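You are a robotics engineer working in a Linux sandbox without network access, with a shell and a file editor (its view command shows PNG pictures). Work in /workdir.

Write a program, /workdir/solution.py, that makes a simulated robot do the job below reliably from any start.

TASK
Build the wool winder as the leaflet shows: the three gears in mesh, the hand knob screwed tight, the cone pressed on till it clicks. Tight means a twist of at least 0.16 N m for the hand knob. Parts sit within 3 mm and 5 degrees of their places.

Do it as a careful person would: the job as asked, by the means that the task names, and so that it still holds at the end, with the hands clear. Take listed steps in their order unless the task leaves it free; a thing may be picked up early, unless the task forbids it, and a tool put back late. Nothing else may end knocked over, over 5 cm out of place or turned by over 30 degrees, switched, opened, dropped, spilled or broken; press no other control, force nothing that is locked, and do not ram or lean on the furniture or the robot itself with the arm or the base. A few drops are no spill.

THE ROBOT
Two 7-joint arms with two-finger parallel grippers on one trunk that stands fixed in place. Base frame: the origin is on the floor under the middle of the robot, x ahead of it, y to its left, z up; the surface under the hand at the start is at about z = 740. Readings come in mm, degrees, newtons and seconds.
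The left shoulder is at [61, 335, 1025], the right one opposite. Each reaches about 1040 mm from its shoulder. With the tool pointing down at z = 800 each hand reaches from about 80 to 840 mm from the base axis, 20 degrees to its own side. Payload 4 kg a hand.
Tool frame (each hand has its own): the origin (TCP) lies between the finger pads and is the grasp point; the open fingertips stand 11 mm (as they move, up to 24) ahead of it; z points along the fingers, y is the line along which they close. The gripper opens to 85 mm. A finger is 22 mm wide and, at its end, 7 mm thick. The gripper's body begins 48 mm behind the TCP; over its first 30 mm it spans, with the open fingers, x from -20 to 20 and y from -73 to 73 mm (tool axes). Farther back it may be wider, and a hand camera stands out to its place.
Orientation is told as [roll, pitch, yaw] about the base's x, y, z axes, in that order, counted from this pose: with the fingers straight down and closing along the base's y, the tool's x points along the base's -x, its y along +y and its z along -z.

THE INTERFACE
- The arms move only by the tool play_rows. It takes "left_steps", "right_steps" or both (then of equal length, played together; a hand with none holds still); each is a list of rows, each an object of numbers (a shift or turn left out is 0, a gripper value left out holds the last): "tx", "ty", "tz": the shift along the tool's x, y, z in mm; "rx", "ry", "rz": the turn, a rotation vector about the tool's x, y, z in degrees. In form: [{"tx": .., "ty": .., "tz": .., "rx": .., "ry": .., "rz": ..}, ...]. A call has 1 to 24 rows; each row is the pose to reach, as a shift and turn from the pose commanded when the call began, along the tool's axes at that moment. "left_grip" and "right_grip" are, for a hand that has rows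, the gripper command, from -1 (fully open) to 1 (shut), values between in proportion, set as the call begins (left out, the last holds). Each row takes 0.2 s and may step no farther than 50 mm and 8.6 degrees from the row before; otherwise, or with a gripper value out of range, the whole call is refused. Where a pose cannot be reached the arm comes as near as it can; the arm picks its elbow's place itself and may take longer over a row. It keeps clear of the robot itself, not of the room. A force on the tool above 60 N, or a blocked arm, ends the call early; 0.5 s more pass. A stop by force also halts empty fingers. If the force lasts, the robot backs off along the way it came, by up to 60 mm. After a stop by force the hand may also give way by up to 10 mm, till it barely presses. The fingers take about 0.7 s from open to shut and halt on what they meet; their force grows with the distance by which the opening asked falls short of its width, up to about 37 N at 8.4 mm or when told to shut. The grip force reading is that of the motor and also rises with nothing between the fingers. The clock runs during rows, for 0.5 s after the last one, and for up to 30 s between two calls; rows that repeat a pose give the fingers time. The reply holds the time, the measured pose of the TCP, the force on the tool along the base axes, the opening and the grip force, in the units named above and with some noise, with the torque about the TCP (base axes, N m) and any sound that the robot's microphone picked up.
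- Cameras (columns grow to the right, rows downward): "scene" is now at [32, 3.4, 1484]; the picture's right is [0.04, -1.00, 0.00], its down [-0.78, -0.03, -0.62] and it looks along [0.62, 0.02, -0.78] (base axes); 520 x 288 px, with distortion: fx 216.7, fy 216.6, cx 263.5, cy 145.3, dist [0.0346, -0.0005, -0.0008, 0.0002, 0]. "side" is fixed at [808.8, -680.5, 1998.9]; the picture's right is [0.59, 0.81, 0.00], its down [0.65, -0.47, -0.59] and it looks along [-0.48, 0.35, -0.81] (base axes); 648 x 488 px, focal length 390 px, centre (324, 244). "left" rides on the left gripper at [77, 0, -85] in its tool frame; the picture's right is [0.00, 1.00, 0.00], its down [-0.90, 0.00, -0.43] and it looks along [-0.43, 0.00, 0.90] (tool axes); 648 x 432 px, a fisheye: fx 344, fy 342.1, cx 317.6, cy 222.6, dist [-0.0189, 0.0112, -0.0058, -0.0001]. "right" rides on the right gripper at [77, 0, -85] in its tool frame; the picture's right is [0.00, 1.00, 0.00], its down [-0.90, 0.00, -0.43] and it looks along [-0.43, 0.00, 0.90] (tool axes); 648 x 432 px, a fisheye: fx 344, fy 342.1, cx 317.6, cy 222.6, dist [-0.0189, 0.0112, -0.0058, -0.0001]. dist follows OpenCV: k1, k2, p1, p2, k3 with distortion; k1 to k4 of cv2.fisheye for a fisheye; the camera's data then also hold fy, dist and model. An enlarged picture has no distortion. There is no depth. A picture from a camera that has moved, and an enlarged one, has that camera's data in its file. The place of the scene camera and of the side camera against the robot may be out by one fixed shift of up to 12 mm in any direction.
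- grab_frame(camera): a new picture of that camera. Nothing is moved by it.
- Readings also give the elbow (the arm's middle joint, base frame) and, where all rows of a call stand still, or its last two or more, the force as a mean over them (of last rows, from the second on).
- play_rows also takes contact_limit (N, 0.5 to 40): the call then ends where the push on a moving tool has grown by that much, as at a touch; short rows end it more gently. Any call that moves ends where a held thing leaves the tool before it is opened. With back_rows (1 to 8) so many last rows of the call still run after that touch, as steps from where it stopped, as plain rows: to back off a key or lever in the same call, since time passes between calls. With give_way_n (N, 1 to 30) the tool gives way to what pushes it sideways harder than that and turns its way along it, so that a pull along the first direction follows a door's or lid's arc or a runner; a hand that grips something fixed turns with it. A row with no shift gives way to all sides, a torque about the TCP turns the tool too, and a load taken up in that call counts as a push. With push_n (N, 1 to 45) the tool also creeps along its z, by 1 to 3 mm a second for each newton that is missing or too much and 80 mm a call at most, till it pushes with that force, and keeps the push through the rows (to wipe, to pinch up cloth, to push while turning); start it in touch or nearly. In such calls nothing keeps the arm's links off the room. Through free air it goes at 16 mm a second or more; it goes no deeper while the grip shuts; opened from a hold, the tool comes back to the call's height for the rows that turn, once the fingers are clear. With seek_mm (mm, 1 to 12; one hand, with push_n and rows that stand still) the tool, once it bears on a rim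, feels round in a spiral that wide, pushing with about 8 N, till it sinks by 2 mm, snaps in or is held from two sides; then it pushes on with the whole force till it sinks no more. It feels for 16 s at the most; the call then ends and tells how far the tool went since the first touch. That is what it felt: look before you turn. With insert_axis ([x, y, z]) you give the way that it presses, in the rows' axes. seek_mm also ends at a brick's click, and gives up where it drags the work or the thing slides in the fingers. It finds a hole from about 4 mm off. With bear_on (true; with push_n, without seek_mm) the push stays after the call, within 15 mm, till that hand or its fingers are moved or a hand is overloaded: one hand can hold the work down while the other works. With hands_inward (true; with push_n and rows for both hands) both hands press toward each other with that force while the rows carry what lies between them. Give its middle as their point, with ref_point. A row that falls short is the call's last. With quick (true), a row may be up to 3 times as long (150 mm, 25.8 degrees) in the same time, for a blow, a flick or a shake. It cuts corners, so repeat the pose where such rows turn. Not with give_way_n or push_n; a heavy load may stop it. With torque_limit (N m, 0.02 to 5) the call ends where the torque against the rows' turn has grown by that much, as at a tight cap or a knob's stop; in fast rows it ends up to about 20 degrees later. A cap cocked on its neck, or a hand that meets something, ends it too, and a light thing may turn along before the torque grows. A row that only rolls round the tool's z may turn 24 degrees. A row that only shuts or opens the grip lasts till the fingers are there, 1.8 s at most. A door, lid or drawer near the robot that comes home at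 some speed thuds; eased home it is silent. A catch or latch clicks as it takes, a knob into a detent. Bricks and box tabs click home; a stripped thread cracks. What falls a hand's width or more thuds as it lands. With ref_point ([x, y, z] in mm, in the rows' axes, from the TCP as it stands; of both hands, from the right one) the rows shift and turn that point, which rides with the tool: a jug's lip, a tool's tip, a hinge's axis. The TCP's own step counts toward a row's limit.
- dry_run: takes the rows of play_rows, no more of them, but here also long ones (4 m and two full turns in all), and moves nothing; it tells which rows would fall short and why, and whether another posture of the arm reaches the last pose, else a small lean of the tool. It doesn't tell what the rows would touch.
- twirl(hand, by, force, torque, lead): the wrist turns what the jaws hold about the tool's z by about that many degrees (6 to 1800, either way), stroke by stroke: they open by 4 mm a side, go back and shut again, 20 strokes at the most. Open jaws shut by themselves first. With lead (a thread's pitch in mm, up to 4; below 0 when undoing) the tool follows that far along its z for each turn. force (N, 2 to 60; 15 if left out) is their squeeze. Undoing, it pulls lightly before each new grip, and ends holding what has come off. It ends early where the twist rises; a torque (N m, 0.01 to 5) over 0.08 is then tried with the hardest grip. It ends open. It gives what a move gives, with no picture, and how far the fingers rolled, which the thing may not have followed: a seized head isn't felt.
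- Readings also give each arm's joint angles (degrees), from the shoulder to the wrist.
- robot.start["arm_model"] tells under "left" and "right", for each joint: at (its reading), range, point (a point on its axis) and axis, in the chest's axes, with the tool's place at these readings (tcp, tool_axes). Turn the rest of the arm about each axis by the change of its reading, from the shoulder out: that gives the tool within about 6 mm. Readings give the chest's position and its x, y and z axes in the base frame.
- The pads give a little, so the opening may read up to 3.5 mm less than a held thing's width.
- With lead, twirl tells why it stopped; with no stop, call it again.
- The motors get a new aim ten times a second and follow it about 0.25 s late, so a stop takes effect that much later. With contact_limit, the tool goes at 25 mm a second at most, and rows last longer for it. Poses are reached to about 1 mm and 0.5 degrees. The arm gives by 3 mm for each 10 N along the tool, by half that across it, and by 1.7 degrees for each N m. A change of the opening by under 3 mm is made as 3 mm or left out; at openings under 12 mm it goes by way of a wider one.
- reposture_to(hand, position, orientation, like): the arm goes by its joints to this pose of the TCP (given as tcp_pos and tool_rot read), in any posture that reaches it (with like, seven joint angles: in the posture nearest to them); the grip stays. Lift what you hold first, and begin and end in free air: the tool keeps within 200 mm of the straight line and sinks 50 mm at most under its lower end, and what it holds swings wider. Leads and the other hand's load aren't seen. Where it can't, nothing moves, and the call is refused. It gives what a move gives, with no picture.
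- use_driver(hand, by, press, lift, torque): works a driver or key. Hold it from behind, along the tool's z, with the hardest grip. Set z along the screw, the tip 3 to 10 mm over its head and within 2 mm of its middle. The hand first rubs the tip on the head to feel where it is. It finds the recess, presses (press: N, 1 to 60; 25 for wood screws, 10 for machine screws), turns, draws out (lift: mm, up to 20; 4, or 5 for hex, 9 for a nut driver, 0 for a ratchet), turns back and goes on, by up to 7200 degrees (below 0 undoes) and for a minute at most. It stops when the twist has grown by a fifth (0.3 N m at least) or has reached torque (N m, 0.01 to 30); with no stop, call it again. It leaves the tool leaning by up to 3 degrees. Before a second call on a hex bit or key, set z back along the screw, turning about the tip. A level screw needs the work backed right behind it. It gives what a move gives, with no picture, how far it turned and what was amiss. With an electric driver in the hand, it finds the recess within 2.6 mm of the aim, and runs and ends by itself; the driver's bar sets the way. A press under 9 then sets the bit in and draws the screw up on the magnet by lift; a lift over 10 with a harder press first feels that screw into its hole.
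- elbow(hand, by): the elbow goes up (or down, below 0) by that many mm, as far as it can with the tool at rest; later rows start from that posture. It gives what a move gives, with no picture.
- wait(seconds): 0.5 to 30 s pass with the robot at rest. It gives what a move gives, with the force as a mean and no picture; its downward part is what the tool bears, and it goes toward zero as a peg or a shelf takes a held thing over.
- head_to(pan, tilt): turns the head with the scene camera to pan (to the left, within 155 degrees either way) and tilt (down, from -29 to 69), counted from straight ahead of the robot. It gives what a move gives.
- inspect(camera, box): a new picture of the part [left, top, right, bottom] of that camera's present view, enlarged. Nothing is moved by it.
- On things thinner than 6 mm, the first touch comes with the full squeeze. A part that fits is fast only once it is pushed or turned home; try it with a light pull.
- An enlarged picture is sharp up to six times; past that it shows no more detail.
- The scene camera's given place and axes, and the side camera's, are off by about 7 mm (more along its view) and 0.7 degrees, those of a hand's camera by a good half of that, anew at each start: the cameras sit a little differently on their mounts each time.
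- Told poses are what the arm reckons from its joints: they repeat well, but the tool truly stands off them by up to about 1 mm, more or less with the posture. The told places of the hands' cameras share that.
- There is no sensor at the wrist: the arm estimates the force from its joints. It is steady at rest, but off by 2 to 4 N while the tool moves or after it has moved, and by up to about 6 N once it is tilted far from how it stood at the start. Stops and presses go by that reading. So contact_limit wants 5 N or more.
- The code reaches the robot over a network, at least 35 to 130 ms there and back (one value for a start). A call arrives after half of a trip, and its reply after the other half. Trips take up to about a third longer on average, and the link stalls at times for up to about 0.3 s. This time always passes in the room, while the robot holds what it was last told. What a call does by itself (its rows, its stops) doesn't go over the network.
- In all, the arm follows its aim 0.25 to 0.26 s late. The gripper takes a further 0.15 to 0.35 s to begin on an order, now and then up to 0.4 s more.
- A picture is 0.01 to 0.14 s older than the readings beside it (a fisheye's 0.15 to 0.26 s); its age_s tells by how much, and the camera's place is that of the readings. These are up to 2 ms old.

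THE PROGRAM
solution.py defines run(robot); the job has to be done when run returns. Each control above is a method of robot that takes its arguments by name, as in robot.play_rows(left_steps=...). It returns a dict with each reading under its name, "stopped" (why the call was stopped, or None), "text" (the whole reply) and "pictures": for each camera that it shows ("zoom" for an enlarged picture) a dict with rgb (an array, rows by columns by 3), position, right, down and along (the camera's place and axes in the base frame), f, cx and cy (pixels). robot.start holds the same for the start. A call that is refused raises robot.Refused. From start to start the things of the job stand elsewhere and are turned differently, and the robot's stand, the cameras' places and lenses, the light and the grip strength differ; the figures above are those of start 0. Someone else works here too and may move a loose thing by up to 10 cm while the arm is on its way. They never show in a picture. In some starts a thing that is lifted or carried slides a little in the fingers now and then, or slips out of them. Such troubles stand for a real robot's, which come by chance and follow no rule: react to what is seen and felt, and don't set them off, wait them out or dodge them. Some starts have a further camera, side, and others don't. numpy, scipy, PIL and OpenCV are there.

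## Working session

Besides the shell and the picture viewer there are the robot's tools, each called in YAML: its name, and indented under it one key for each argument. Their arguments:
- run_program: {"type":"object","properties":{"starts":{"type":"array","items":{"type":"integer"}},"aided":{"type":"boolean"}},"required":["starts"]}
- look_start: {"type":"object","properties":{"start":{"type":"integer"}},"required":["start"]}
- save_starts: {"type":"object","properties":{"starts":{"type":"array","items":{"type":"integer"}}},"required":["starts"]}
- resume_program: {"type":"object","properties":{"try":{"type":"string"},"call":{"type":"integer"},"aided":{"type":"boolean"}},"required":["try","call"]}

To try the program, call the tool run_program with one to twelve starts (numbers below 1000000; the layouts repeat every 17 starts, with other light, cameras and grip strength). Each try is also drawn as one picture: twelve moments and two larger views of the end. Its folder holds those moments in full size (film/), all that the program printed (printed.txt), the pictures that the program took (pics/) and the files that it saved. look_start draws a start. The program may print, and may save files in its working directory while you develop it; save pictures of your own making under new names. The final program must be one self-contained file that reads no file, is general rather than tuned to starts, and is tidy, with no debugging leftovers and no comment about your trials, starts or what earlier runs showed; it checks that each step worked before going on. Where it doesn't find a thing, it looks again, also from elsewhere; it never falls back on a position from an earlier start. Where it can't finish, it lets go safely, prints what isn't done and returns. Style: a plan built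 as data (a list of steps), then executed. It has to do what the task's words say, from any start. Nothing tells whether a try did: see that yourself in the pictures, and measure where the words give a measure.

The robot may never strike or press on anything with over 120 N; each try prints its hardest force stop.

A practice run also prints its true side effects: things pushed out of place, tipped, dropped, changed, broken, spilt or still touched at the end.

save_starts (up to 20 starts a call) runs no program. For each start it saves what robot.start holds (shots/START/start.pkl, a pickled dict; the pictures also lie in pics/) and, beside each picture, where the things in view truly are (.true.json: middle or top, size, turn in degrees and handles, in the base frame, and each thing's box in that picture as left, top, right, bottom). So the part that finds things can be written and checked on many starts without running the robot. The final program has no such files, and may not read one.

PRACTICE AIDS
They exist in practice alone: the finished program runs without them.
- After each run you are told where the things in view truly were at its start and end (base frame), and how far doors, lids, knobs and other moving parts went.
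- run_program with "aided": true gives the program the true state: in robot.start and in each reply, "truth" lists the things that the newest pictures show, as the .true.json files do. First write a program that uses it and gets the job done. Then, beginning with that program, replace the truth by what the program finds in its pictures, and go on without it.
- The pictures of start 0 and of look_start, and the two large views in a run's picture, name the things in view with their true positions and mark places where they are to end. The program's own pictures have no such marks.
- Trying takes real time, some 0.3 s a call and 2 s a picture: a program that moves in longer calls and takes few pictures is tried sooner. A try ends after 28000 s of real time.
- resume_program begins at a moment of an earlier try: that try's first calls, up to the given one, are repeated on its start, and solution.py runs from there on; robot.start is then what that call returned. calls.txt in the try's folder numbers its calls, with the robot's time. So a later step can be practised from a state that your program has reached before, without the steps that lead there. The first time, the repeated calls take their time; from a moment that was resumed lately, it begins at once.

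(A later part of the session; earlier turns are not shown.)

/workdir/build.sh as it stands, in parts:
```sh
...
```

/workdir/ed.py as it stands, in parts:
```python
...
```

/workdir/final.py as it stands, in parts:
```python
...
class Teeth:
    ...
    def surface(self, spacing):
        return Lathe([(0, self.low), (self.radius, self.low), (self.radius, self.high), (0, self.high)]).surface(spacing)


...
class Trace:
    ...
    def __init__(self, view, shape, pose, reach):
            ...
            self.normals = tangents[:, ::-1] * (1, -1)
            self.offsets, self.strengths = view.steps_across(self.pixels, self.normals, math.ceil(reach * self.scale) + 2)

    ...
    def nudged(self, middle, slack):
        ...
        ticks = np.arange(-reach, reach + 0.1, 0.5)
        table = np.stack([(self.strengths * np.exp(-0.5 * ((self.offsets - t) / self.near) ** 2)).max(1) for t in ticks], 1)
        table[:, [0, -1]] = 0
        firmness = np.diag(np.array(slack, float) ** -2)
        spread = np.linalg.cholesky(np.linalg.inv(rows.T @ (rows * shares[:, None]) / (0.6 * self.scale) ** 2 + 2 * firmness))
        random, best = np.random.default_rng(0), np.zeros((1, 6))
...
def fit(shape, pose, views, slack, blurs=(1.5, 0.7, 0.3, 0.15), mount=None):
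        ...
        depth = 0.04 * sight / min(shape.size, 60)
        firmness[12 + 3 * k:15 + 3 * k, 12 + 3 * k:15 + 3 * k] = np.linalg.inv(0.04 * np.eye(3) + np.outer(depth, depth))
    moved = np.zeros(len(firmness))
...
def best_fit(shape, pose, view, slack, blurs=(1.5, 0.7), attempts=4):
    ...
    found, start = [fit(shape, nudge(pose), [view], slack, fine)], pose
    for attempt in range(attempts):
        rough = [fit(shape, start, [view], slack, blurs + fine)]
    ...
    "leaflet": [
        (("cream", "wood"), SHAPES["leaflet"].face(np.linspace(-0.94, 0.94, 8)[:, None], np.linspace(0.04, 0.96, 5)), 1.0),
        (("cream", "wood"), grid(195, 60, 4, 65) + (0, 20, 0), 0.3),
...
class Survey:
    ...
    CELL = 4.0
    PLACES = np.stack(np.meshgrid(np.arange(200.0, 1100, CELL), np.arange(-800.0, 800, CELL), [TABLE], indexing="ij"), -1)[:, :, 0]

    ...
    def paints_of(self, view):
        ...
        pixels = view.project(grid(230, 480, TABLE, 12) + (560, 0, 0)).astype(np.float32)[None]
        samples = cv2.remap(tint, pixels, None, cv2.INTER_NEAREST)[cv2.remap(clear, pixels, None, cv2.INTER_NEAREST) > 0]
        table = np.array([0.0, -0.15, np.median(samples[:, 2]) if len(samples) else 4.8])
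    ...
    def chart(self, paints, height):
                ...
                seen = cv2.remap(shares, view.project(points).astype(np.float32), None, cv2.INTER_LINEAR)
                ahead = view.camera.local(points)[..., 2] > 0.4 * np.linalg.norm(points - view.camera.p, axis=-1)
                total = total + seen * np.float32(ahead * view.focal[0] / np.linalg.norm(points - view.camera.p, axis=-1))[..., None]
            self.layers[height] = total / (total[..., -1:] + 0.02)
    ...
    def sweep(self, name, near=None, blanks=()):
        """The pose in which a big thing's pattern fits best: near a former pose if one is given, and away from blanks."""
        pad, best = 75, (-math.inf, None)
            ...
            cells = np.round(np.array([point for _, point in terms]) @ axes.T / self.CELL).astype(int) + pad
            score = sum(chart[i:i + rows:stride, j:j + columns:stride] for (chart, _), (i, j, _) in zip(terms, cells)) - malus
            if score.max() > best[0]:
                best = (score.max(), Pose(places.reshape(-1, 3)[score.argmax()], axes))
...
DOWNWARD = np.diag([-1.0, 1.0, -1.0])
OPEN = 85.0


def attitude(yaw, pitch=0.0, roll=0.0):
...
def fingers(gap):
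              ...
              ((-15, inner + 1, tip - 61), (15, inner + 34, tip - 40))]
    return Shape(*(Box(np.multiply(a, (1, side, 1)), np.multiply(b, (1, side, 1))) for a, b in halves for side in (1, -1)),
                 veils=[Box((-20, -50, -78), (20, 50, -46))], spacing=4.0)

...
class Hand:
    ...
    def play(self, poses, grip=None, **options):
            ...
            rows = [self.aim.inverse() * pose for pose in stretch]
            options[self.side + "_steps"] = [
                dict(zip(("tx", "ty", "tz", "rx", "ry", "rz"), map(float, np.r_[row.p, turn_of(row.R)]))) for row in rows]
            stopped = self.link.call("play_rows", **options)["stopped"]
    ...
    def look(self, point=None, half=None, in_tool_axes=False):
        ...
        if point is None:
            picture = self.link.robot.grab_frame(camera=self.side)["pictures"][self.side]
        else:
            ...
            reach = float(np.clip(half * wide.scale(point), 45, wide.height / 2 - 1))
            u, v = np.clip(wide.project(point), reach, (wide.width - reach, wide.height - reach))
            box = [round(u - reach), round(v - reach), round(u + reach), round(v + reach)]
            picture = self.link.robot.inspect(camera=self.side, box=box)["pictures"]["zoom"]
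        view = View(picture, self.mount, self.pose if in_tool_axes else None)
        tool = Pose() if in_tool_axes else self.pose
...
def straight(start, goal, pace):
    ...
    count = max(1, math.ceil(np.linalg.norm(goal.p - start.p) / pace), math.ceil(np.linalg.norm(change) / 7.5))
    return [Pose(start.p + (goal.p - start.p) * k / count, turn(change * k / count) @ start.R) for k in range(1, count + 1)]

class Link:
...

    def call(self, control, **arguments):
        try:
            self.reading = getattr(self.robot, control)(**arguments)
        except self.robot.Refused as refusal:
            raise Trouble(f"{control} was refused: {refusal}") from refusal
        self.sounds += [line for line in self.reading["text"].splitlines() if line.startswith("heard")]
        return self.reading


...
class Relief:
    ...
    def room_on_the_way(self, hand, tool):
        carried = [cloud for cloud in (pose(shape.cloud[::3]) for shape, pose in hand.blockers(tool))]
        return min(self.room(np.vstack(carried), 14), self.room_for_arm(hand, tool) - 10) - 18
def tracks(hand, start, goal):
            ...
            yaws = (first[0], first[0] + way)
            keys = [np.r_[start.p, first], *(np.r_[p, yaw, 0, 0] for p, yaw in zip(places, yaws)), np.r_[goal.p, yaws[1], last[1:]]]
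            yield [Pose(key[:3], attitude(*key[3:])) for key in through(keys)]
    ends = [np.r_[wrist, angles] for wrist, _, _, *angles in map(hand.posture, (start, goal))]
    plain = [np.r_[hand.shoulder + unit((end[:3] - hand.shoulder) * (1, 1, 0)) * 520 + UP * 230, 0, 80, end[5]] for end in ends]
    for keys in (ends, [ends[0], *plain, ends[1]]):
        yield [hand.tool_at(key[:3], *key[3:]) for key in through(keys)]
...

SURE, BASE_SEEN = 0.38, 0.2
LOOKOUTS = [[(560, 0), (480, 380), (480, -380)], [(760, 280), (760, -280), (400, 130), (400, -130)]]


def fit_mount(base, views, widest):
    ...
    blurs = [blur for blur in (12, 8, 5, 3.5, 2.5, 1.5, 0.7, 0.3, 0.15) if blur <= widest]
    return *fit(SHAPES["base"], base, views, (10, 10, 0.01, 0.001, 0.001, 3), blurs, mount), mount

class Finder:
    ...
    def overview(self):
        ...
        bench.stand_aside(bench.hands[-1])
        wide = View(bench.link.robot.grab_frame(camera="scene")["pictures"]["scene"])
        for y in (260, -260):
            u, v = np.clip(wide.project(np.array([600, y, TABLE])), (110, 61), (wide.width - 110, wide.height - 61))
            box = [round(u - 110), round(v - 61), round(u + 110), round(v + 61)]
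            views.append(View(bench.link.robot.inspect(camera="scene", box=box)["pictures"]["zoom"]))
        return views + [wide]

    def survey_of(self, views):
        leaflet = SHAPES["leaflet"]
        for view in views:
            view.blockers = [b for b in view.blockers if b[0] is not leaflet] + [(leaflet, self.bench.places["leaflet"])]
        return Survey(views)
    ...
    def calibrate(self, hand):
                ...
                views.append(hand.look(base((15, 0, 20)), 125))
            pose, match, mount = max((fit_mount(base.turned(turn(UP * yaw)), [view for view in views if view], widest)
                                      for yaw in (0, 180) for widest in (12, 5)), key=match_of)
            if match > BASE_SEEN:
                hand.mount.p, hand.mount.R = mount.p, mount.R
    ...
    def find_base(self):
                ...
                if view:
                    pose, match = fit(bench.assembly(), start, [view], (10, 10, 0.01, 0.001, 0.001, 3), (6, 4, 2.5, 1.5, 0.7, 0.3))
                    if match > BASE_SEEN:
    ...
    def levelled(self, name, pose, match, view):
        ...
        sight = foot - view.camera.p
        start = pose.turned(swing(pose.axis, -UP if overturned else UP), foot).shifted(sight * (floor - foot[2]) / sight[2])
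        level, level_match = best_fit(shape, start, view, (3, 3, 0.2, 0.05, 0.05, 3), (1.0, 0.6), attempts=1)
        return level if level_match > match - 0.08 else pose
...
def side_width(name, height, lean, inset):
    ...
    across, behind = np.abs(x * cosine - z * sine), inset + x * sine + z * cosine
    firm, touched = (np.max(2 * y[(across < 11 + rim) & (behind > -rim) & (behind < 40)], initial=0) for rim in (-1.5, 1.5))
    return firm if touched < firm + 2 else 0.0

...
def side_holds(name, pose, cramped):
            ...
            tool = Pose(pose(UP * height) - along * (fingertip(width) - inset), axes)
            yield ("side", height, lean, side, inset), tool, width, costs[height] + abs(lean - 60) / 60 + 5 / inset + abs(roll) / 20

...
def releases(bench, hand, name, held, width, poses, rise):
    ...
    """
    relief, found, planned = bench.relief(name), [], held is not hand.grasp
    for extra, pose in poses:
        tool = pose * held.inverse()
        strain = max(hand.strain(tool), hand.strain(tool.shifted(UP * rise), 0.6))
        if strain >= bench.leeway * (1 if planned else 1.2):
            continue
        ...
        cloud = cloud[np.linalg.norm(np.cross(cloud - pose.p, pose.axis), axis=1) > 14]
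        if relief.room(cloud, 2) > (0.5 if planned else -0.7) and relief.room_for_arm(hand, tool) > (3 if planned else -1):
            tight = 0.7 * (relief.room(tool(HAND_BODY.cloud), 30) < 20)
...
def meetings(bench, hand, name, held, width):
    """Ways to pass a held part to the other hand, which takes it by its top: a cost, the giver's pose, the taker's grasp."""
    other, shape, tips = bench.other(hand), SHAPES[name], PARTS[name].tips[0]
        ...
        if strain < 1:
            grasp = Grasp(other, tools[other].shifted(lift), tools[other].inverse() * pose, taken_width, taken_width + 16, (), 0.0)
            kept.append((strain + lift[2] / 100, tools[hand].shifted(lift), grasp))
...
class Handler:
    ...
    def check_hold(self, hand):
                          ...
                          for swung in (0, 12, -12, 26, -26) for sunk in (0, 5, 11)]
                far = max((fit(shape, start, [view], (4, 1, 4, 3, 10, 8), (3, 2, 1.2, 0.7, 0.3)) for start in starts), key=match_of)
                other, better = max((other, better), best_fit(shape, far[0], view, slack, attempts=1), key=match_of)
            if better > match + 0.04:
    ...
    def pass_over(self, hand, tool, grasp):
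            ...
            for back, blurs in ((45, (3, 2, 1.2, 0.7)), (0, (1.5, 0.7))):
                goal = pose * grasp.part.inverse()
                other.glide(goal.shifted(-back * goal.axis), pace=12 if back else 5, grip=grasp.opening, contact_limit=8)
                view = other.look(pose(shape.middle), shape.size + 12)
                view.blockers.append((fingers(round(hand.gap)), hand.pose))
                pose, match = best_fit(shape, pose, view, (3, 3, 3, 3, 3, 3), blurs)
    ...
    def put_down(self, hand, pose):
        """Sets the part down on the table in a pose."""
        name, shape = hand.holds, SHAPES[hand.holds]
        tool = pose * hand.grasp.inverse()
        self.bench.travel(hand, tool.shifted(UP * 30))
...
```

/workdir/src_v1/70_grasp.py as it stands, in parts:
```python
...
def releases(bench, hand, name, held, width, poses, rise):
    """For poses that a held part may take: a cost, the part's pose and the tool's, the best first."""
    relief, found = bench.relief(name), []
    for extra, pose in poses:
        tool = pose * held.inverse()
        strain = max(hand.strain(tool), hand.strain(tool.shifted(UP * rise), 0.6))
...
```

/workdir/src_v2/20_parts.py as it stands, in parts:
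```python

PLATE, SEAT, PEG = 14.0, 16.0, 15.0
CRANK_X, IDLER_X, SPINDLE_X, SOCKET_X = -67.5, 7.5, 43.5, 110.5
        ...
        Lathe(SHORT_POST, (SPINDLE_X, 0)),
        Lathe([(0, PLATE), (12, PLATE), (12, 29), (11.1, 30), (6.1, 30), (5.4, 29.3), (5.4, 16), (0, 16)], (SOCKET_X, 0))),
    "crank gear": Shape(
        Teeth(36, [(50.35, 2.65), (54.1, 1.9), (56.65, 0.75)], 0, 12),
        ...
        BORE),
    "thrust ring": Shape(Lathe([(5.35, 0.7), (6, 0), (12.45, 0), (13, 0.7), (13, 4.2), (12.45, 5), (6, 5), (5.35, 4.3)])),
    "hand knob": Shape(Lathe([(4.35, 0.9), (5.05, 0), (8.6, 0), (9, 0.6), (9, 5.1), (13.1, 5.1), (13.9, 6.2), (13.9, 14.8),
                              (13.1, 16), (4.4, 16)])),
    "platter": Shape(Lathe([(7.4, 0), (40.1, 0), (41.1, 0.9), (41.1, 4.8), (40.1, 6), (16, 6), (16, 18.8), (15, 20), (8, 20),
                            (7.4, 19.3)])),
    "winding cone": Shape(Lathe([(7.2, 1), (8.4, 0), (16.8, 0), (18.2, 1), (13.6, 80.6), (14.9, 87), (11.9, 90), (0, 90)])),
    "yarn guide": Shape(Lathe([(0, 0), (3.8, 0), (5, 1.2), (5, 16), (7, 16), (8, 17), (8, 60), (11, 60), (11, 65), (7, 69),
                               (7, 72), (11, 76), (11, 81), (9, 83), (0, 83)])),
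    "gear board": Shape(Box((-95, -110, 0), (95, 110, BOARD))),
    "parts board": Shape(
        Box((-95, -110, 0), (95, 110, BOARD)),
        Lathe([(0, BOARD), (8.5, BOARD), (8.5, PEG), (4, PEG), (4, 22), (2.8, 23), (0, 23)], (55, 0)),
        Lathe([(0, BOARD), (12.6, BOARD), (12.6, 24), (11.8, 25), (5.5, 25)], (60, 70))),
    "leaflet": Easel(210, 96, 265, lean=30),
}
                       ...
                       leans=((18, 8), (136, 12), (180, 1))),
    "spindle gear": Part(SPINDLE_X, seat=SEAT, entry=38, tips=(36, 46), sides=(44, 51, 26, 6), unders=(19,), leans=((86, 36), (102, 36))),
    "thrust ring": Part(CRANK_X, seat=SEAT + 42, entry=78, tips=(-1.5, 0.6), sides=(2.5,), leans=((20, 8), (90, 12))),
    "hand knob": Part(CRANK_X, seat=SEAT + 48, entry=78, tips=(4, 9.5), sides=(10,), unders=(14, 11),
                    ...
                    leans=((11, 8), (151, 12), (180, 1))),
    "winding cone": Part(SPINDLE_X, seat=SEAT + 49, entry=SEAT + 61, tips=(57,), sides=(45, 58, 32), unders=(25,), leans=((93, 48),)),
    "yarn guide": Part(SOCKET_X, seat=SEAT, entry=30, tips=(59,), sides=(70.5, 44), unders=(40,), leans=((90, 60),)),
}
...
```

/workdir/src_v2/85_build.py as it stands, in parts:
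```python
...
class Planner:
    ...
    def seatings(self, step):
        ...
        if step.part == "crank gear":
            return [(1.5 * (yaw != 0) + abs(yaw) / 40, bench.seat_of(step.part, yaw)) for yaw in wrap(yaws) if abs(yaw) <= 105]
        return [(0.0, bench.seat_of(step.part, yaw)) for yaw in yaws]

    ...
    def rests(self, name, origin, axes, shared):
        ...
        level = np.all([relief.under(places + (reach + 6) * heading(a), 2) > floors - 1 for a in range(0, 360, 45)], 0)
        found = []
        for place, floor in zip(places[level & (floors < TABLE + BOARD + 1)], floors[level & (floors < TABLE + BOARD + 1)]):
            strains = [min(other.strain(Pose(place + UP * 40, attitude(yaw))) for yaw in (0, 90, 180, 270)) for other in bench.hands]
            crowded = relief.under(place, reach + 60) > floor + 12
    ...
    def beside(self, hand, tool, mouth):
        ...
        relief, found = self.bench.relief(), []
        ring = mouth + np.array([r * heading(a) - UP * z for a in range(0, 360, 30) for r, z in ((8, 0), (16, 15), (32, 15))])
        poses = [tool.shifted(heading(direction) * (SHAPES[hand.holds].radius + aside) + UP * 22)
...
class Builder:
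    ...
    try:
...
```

```bash
cd /workdir; cat > t.py <<'E'
from ed import sub
sub('10','''        return Lathe([(0, self.low), (self.radius, self.low), (self.radius, self.high), (0, self.high)]).surface(spacing)''',
'''        disc = Lathe([(0, self.low), (self.radius, self.low), (self.radius, self.high), (0, self.high)])
        return disc.surface(spacing)''')
sub('20','''(5.4, 16), (0, 16)], (SOCKET_X, 0))),''','''(5.4, 16), (0, 16)],
              (SOCKET_X, 0))),''')
s=open('src/20_parts.py').read()
a=s.index('    "thrust ring": Shape('); b=s.index('    "gear board": Shape(')
s=s[:a]+'''    "thrust ring": Shape(
        Lathe([(5.35, 0.7), (6, 0), (12.45, 0), (13, 0.7), (13, 4.2), (12.45, 5), (6, 5), (5.35, 4.3)])),
    "hand knob": Shape(
        Lathe([(4.35, 0.9), (5.05, 0), (8.6, 0), (9, 0.6), (9, 5.1), (13.1, 5.1), (13.9, 6.2), (13.9, 14.8),
               (13.1, 16), (4.4, 16)])),
    "platter": Shape(
        Lathe([(7.4, 0), (40.1, 0), (41.1, 0.9), (41.1, 4.8), (40.1, 6), (16, 6), (16, 18.8), (15, 20), (8, 20),
               (7.4, 19.3)])),
    "winding cone": Shape(
        Lathe([(7.2, 1), (8.4, 0), (16.8, 0), (18.2, 1), (13.6, 80.6), (14.9, 87), (11.9, 90), (0, 90)])),
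    "yarn guide": Shape(
        Lathe([(0, 0), (3.8, 0), (5, 1.2), (5, 16), (7, 16), (8, 17), (8, 60), (11, 60), (11, 65), (7, 69), (7, 72),
               (11, 76), (11, 81), (9, 83), (0, 83)])),
'''+s[b:]
open('src/20_parts.py','w').write(s)
sub('20','''unders=(19,), leans=((86, 36), (102, 36))),''','''unders=(19,),
                         leans=((86, 36), (102, 36))),''')
sub('20','''unders=(25,), leans=((93, 48),)),''','''unders=(25,),
                         leans=((93, 48),)),''')
sub('20','''PLATE, SEAT, PEG =''','''# ---------------------------------------------------------------- the kit, in millimetres

PLATE, SEAT, PEG =''')
sub('30','''            self.offsets, self.strengths = view.steps_across(self.pixels, self.normals, math.ceil(reach * self.scale) + 2)''',
'''            span = math.ceil(reach * self.scale) + 2
            self.offsets, self.strengths = view.steps_across(self.pixels, self.normals, span)''')
sub('30','''** 2)).max(1) for t in ticks], 1)''','''** 2)).max(1)
                          for t in ticks], 1)''')
sub('30','''        spread = np.linalg.cholesky(np.linalg.inv(rows.T @ (rows * shares[:, None]) / (0.6 * self.scale) ** 2 + 2 * firmness))''',
'''        normal = rows.T @ (rows * shares[:, None]) / (0.6 * self.scale) ** 2 + 2 * firmness
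        spread = np.linalg.cholesky(np.linalg.inv(normal))''')
sub('30','''        firmness[12 + 3 * k:15 + 3 * k, 12 + 3 * k:15 + 3 * k] = np.linalg''','''        own = slice(12 + 3 * k, 15 + 3 * k)
        firmness[own, own] = np.linalg''')
sub('30','for attempt in range(attempts):','for _ in range(attempts):')
sub('35','''        found = []
        for axes in stances(name, leans):
            score, slide = self.slide(shape, self.place(shape, axes, cell), math.ceil(reach * self.shrink * self.view.scale(point)))''',
'''        span, found = math.ceil(reach * self.shrink * self.view.scale(point)), []
        for axes in stances(name, leans):
            score, slide = self.slide(shape, self.place(shape, axes, cell), span)''')
sub('38','''SHAPES["leaflet"].face(np.linspace(-0.94, 0.94, 8)[:, None], np.linspace(0.04, 0.96, 5)), 1.0),''','''SHAPES["leaflet"].face(np.c_[-0.94:0.94:8j], np.linspace(0.04, 0.96, 5)), 1.0),''')
sub('38','''    PLACES = np.stack(np.meshgrid(np.arange(200.0, 1100, CELL), np.arange(-800.0, 800, CELL), [TABLE], indexing="ij"), -1)[:, :, 0]''',
'''    PLACES = np.dstack(np.broadcast_arrays(*np.mgrid[200:1100:CELL, -800:800:CELL], TABLE))''')
sub('38','''        samples = cv2.remap(tint, pixels, None, cv2.INTER_NEAREST)[cv2.remap(clear, pixels, None, cv2.INTER_NEAREST) > 0]''',
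'''        seen = cv2.remap(clear, pixels, None, cv2.INTER_NEAREST) > 0
        samples = cv2.remap(tint, pixels, None, cv2.INTER_NEAREST)[seen]''')
sub('38','''                ahead = view.camera.local(points)[..., 2] > 0.4 * np.linalg.norm(points - view.camera.p, axis=-1)
                total = total + seen * np.float32(ahead * view.focal[0] / np.linalg.norm(points - view.camera.p, axis=-1))[..., None]''',
'''                distance = np.linalg.norm(points - view.camera.p, axis=-1)
                ahead = view.camera.local(points)[..., 2] > 0.4 * distance
                total = total + seen * np.float32(ahead * view.focal[0] / distance)[..., None]''')
sub('38','"""The pose in which a big thing\'s pattern fits best: near a former pose if one is given, and away from blanks."""','"""The pose in which a big thing\'s pattern fits best: near a pose if one is given, and away from blanks."""')
sub('38','''j:j + columns:stride] for (chart, _), (i, j, _) in zip(terms, cells)) - malus''','''j:j + columns:stride]
                        for (chart, _), (i, j, _) in zip(terms, cells)) - malus''')
sub('45','''    return Shape(*(Box(np.multiply(a, (1, side, 1)), np.multiply(b, (1, side, 1))) for a, b in halves for side in (1, -1)),
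                 veils=[Box((-20, -50, -78), (20, 50, -46))], spacing=4.0)''','''    boxes = [Box(*np.multiply(corners, (1, side, 1))) for corners in halves for side in (1, -1)]
    return Shape(*boxes, veils=[Box((-20, -50, -78), (20, 50, -46))], spacing=4.0)''')
sub('45','''            options[self.side + "_steps"] = [
                dict(zip(("tx", "ty", "tz", "rx", "ry", "rz"), map(float, np.r_[row.p, turn_of(row.R)]))) for row in rows]''',
'''            options[self.side + "_steps"] = [dict(zip(ROW, np.r_[row.p, turn_of(row.R)].tolist())) for row in rows]''')
sub('45','OPEN = 85.0\n','OPEN = 85.0\nROW = ("tx", "ty", "tz", "rx", "ry", "rz")\n')
sub('45','''    return [Pose(start.p + (goal.p - start.p) * k / count, turn(change * k / count) @ start.R) for k in range(1, count + 1)]''',
'''    shares = np.arange(1, count + 1) / count
    return [Pose(start.p + (goal.p - start.p) * share, turn(change * share) @ start.R) for share in shares]''')
sub('45','''            keys = [np.r_[start.p, first], *(np.r_[p, yaw, 0, 0] for p, yaw in zip(places, yaws)), np.r_[goal.p, yaws[1], last[1:]]]''',
'''            between = [np.r_[place, yaw, 0, 0] for place, yaw in zip(places, yaws)]
            keys = [np.r_[start.p, first], *between, np.r_[goal.p, yaws[1], last[1:]]]''')
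sub('45','''UP * 230, 0, 80, end[5]] for end in ends]''','''UP * 230, 0, 80, end[5]]
             for end in ends]''')
sub('45','''        carried = [cloud for cloud in (pose(shape.cloud[::3]) for shape, pose in hand.blockers(tool))]''','''        carried = [pose(shape.cloud[::3]) for shape, pose in hand.blockers(tool)]''')
sub('45','''    def call(self, control, **arguments):
        try:
            self.reading = getattr(self.robot, control)(**arguments)
        except self.robot.Refused as refusal:
            raise Trouble(f"{control} was refused: {refusal}") from refusal
        self.sounds += [line for line in self.reading["text"].splitlines() if line.startswith("heard")]
        return self.reading
''','''    def ask(self, control, **arguments):
        try:
            return getattr(self.robot, control)(**arguments)
        except self.robot.Refused as refusal:
            raise Trouble(f"{control} was refused: {refusal}") from refusal

    def call(self, control, **arguments):
        """Makes a move, and keeps its readings and what was heard."""
        self.reading = self.ask(control, **arguments)
        self.sounds += [line for line in self.reading["text"].splitlines() if line.startswith("heard")]
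        return self.reading

    def picture(self, camera):
        return self.ask("grab_frame", camera=camera)["pictures"][camera]

    def enlarged(self, camera, middle, reach):
        """A picture of what lies within some pixels, across and down, of a place in a camera's view."""
        box = [round(side) for side in (*(middle - reach), *(middle + reach))]
        return self.ask("inspect", camera=camera, box=box)["pictures"]["zoom"]
''')
sub('45','''self.link.robot.grab_frame(camera=self.side)["pictures"][self.side]''','self.link.picture(self.side)')
sub('45','''            u, v = np.clip(wide.project(point), reach, (wide.width - reach, wide.height - reach))
            box = [round(u - reach), round(v - reach), round(u + reach), round(v + reach)]
            picture = self.link.robot.inspect(camera=self.side, box=box)["pictures"]["zoom"]
''','''            middle = np.clip(wide.project(point), reach, (wide.width - reach, wide.height - reach))
            picture = self.link.enlarged(self.side, middle, reach)
''')
sub('65','''        wide = View(bench.link.robot.grab_frame(camera="scene")["pictures"]["scene"])
        for y in (260, -260):
            u, v = np.clip(wide.project(np.array([600, y, TABLE])), (110, 61), (wide.width - 110, wide.height - 61))
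            box = [round(u - 110), round(v - 61), round(u + 110), round(v + 61)]
            views.append(View(bench.link.robot.inspect(camera="scene", box=box)["pictures"]["zoom"]))
''','''        wide, reach = View(bench.link.picture("scene")), np.array([110, 61])
        for y in (260, -260):
            middle = np.clip(wide.project(np.array([600, y, TABLE])), reach, (wide.width, wide.height) - reach)
            views.append(View(bench.link.enlarged("scene", middle, reach)))
''')
sub('65','''        leaflet = SHAPES["leaflet"]
        for view in views:
            view.blockers = [b for b in view.blockers if b[0] is not leaflet] + [(leaflet, self.bench.places["leaflet"])]''',
'''        leaflet, pose = SHAPES["leaflet"], self.bench.places["leaflet"]
        for view in views:
            view.blockers = [blocker for blocker in view.blockers if blocker[0] is not leaflet] + [(leaflet, pose)]''')
sub('65','''fit(bench.assembly(), start, [view], (10, 10, 0.01, 0.001, 0.001, 3), (6, 4, 2.5, 1.5, 0.7, 0.3))''','''fit(bench.assembly(), start, [view], FLAT_SLACK, (6, 4, 2.5, 1.5, 0.7, 0.3))''')
sub('65','''views, (10, 10, 0.01, 0.001, 0.001, 3), blurs, mount)''','''views, FLAT_SLACK, blurs, mount)''')
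sub('65','''SURE, BASE_SEEN = 0.38, 0.2
''','''SURE, BASE_SEEN = 0.38, 0.2
FLAT_SLACK = (10, 10, 0.01, 0.001, 0.001, 3)
''')
sub('65','''            pose, match, mount = max((fit_mount(base.turned(turn(UP * yaw)), [view for view in views if view], widest)
                                      for yaw in (0, 180) for widest in (12, 5)), key=match_of)
''','''            views = [view for view in views if view]
            if not views:
                break
            fits = [fit_mount(base.turned(turn(UP * yaw)), views, widest) for yaw in (0, 180) for widest in (12, 5)]
            pose, match, mount = max(fits, key=match_of)
''')
sub('65','''        start = pose.turned(swing(pose.axis, -UP if overturned else UP), foot).shifted(sight * (floor - foot[2]) / sight[2])''',
'''        start = pose.turned(swing(pose.axis, -UP if overturned else UP), foot)
        start = start.shifted(sight * (floor - foot[2]) / sight[2])''')
sub('70','''(behind < 40)], initial=0) for rim in (-1.5, 1.5))''','''(behind < 40)], initial=0)
                     for rim in (-1.5, 1.5))''')
sub('70','''            yield ("side", height, lean, side, inset), tool, width, costs[height] + abs(lean - 60) / 60 + 5 / inset + abs(roll) / 20''',
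'''            cost = costs[height] + abs(lean - 60) / 60 + 5 / inset + abs(roll) / 20
            yield ("side", height, lean, side, inset), tool, width, cost''')
sub('70','''    relief, found, planned = bench.relief(name), [], held is not hand.grasp
''','''    relief, found = bench.relief(name), []
    stretch, finger_room, arm_room = (1.2, -0.7, -1) if held is hand.grasp else (1.0, 0.5, 3)
''')
sub('70','bench.leeway * (1 if planned else 1.2):','bench.leeway * stretch:')
sub('70','> (0.5 if planned else -0.7) and relief.room_for_arm(hand, tool) > (3 if planned else -1):','> finger_room and relief.room_for_arm(hand, tool) > arm_room:')
sub('70','''"""Ways to pass a held part to the other hand, which takes it by its top: a cost, the giver's pose, the taker's grasp."""''','''"""Ways to pass a held part to the other hand: a cost, the giver's pose, and the taker's grasp on its top."""''')
sub('70','''            grasp = Grasp(other, tools[other].shifted(lift), tools[other].inverse() * pose, taken_width, taken_width + 16, (), 0.0)''',
'''            taker = tools[other]
            grasp = Grasp(other, taker.shifted(lift), taker.inverse() * pose, taken_width, taken_width + 16, (), 0.0)''')
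sub('80','''                far = max((fit(shape, start, [view], (4, 1, 4, 3, 10, 8), (3, 2, 1.2, 0.7, 0.3)) for start in starts), key=match_of)
                other, better = max((other, better), best_fit(shape, far[0], view, slack, attempts=1), key=match_of)''',
'''                fits = [fit(shape, start, [view], (4, 1, 4, 3, 10, 8), (3, 2, 1.2, 0.7, 0.3)) for start in starts]
                far = best_fit(shape, max(fits, key=match_of)[0], view, slack, attempts=1)
                other, better = max((other, better), far, key=match_of)''')
sub('80','''                goal = pose * grasp.part.inverse()
                other.glide(goal.shifted(-back * goal.axis), pace=12 if back else 5, grip=grasp.opening, contact_limit=8)
                view = other.look(pose(shape.middle), shape.size + 12)
''','''                goal = pose * grasp.part.inverse() * Pose(-back * UP)
                other.glide(goal, pace=12 if back else 5, grip=grasp.opening, contact_limit=8)
                view = other.look(pose(shape.middle), shape.size + 12)
                if view is None:
                    raise Trouble("it is out of the other hand's view")
''')
sub('80','''        name, shape = hand.holds, SHAPES[hand.holds]
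        tool = pose * hand.grasp.inverse()''','''        name, tool = hand.holds, pose * hand.grasp.inverse()''')
sub('85','''            return [(1.5 * (yaw != 0) + abs(yaw) / 40, bench.seat_of(step.part, yaw)) for yaw in wrap(yaws) if abs(yaw) <= 105]''',
'''            return [(1.5 * (yaw != 0) + abs(yaw) / 40, bench.seat_of(step.part, yaw))
                    for yaw in wrap(yaws) if abs(yaw) <= 105]''')
sub('85','''        found = []
        for place, floor in zip(places[level & (floors < TABLE + BOARD + 1)], floors[level & (floors < TABLE + BOARD + 1)]):
            strains = [min(other.strain(Pose(place + UP * 40, attitude(yaw))) for yaw in (0, 90, 180, 270)) for other in bench.hands]''',
'''        free, found = level & (floors < TABLE + BOARD + 1), []
        for place, floor in zip(places[free], floors[free]):
            strains = [min(hand.strain(Pose(place + UP * 40, attitude(yaw))) for yaw in (0, 90, 180, 270))
                       for hand in bench.hands]''')
sub('85','''UP * z for a in range(0, 360, 30) for r, z in ((8, 0), (16, 15), (32, 15))])''','''UP * z
                                 for a in range(0, 360, 30) for r, z in ((8, 0), (16, 15), (32, 15))])''')
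sub('85','''        print(f"Stopped, {trouble}. Not done:", ", ".join(step.part for step in PLAN if step.part not in builder.bench.built))''',
'''        missing = [step.part for step in PLAN if step.part not in builder.bench.built]
        print(f"Stopped, {trouble}. Not done: {', '.join(missing)}.")''')
sub('85','''        if clicked() or self.pushes > 2:
            self.fast.add(step.part)
''','''        if clicked():
            self.fast.add(step.part)
        elif self.pushes > 2:
            print(f"{step.part}: pressed on three times, but no click was heard")
            self.fast.add(step.part)
''')
E
python3 t.py; python3 mkfinal.py; grep -n '.\{121,\}' final.py; sed -n '/def persist/,/def advance/p' src/85_build.py
```

```text
unused def run
unused in edges {'coarse'}
unused in edges {'coarse'}
unused def screw
unused def click
2398 lines; longest 120 over 120: 0
    def persist(self, what, move):
        """Repeats a move, putting things right after any trouble, till it reports that all is done."""
        for _ in range(self.ROUNDS):
            try:
                if move():
                    return
            except Trouble as trouble:
                print(f"{what}: {trouble}")
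                self.recover()
        raise Trouble(f"gave up on the {what}")

    def recover(self):
        """Notes what has left the fingers, and draws the hands up out of the way."""
        for hand in self.bench.hands:
            hand.troubles += 1
            if hand.holds and hand.empty:
                self.bench.last_seen[hand.holds] = hand.carried.p
                hand.holds = None
            if hand.pose.p[2] < ABOVE_PARTS + 30:
                hand.aim = hand.pose
                hand.rise(45)

    def advance(self, step):
```

```bash
cd /workdir; cat > t.py <<'E'
from ed import sub
sub('00','''    """A step did not work out."""
''','''    """A step did not work out."""


# A move that fails and a picture that cannot be worked out are both met by trying afresh.
SETBACKS = (Trouble, ArithmeticError, LookupError, ValueError, cv2.error)
''')
sub('85','''            except Trouble as trouble:
                print(f"{what}: {trouble}")''','''            except SETBACKS as trouble:
                print(f"{what}: {trouble}")''')
sub('00','''"""Builds the wool winder: finds each part by its edges, takes it, and seats it on the base."""''','''"""Builds the wool winder.

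The hands' cameras are calibrated on the base. Each part is found by its colour and fitted by its edges. Then PLAN,
near the end of this file, is worked through: a part is taken, turned upright or passed to the other hand if need
be, seated, made fast, and looked at before the next one. Units are millimetres, degrees and newtons.
"""''')
E
python3 t.py; python3 mkfinal.py; ./build.sh; python3 - <<'E'
import sys; sys.path.insert(0,'/workdir')
import numpy as np, final
C=4.0; old=np.stack(np.meshgrid(np.arange(200.0, 1100, C), np.arange(-800.0, 800, C), [740.0], indexing="ij"), -1)[:, :, 0]
print(np.array_equal(old,final.Survey.PLACES), np.allclose(np.c_[-0.94:0.94:8j],np.linspace(-0.94, 0.94, 8)[:, None]))
E
```

```text
unused def run
unused in edges {'coarse'}
unused in edges {'coarse'}
unused def screw
unused def click
2407 lines; longest 120 over 120: 0
True True
```

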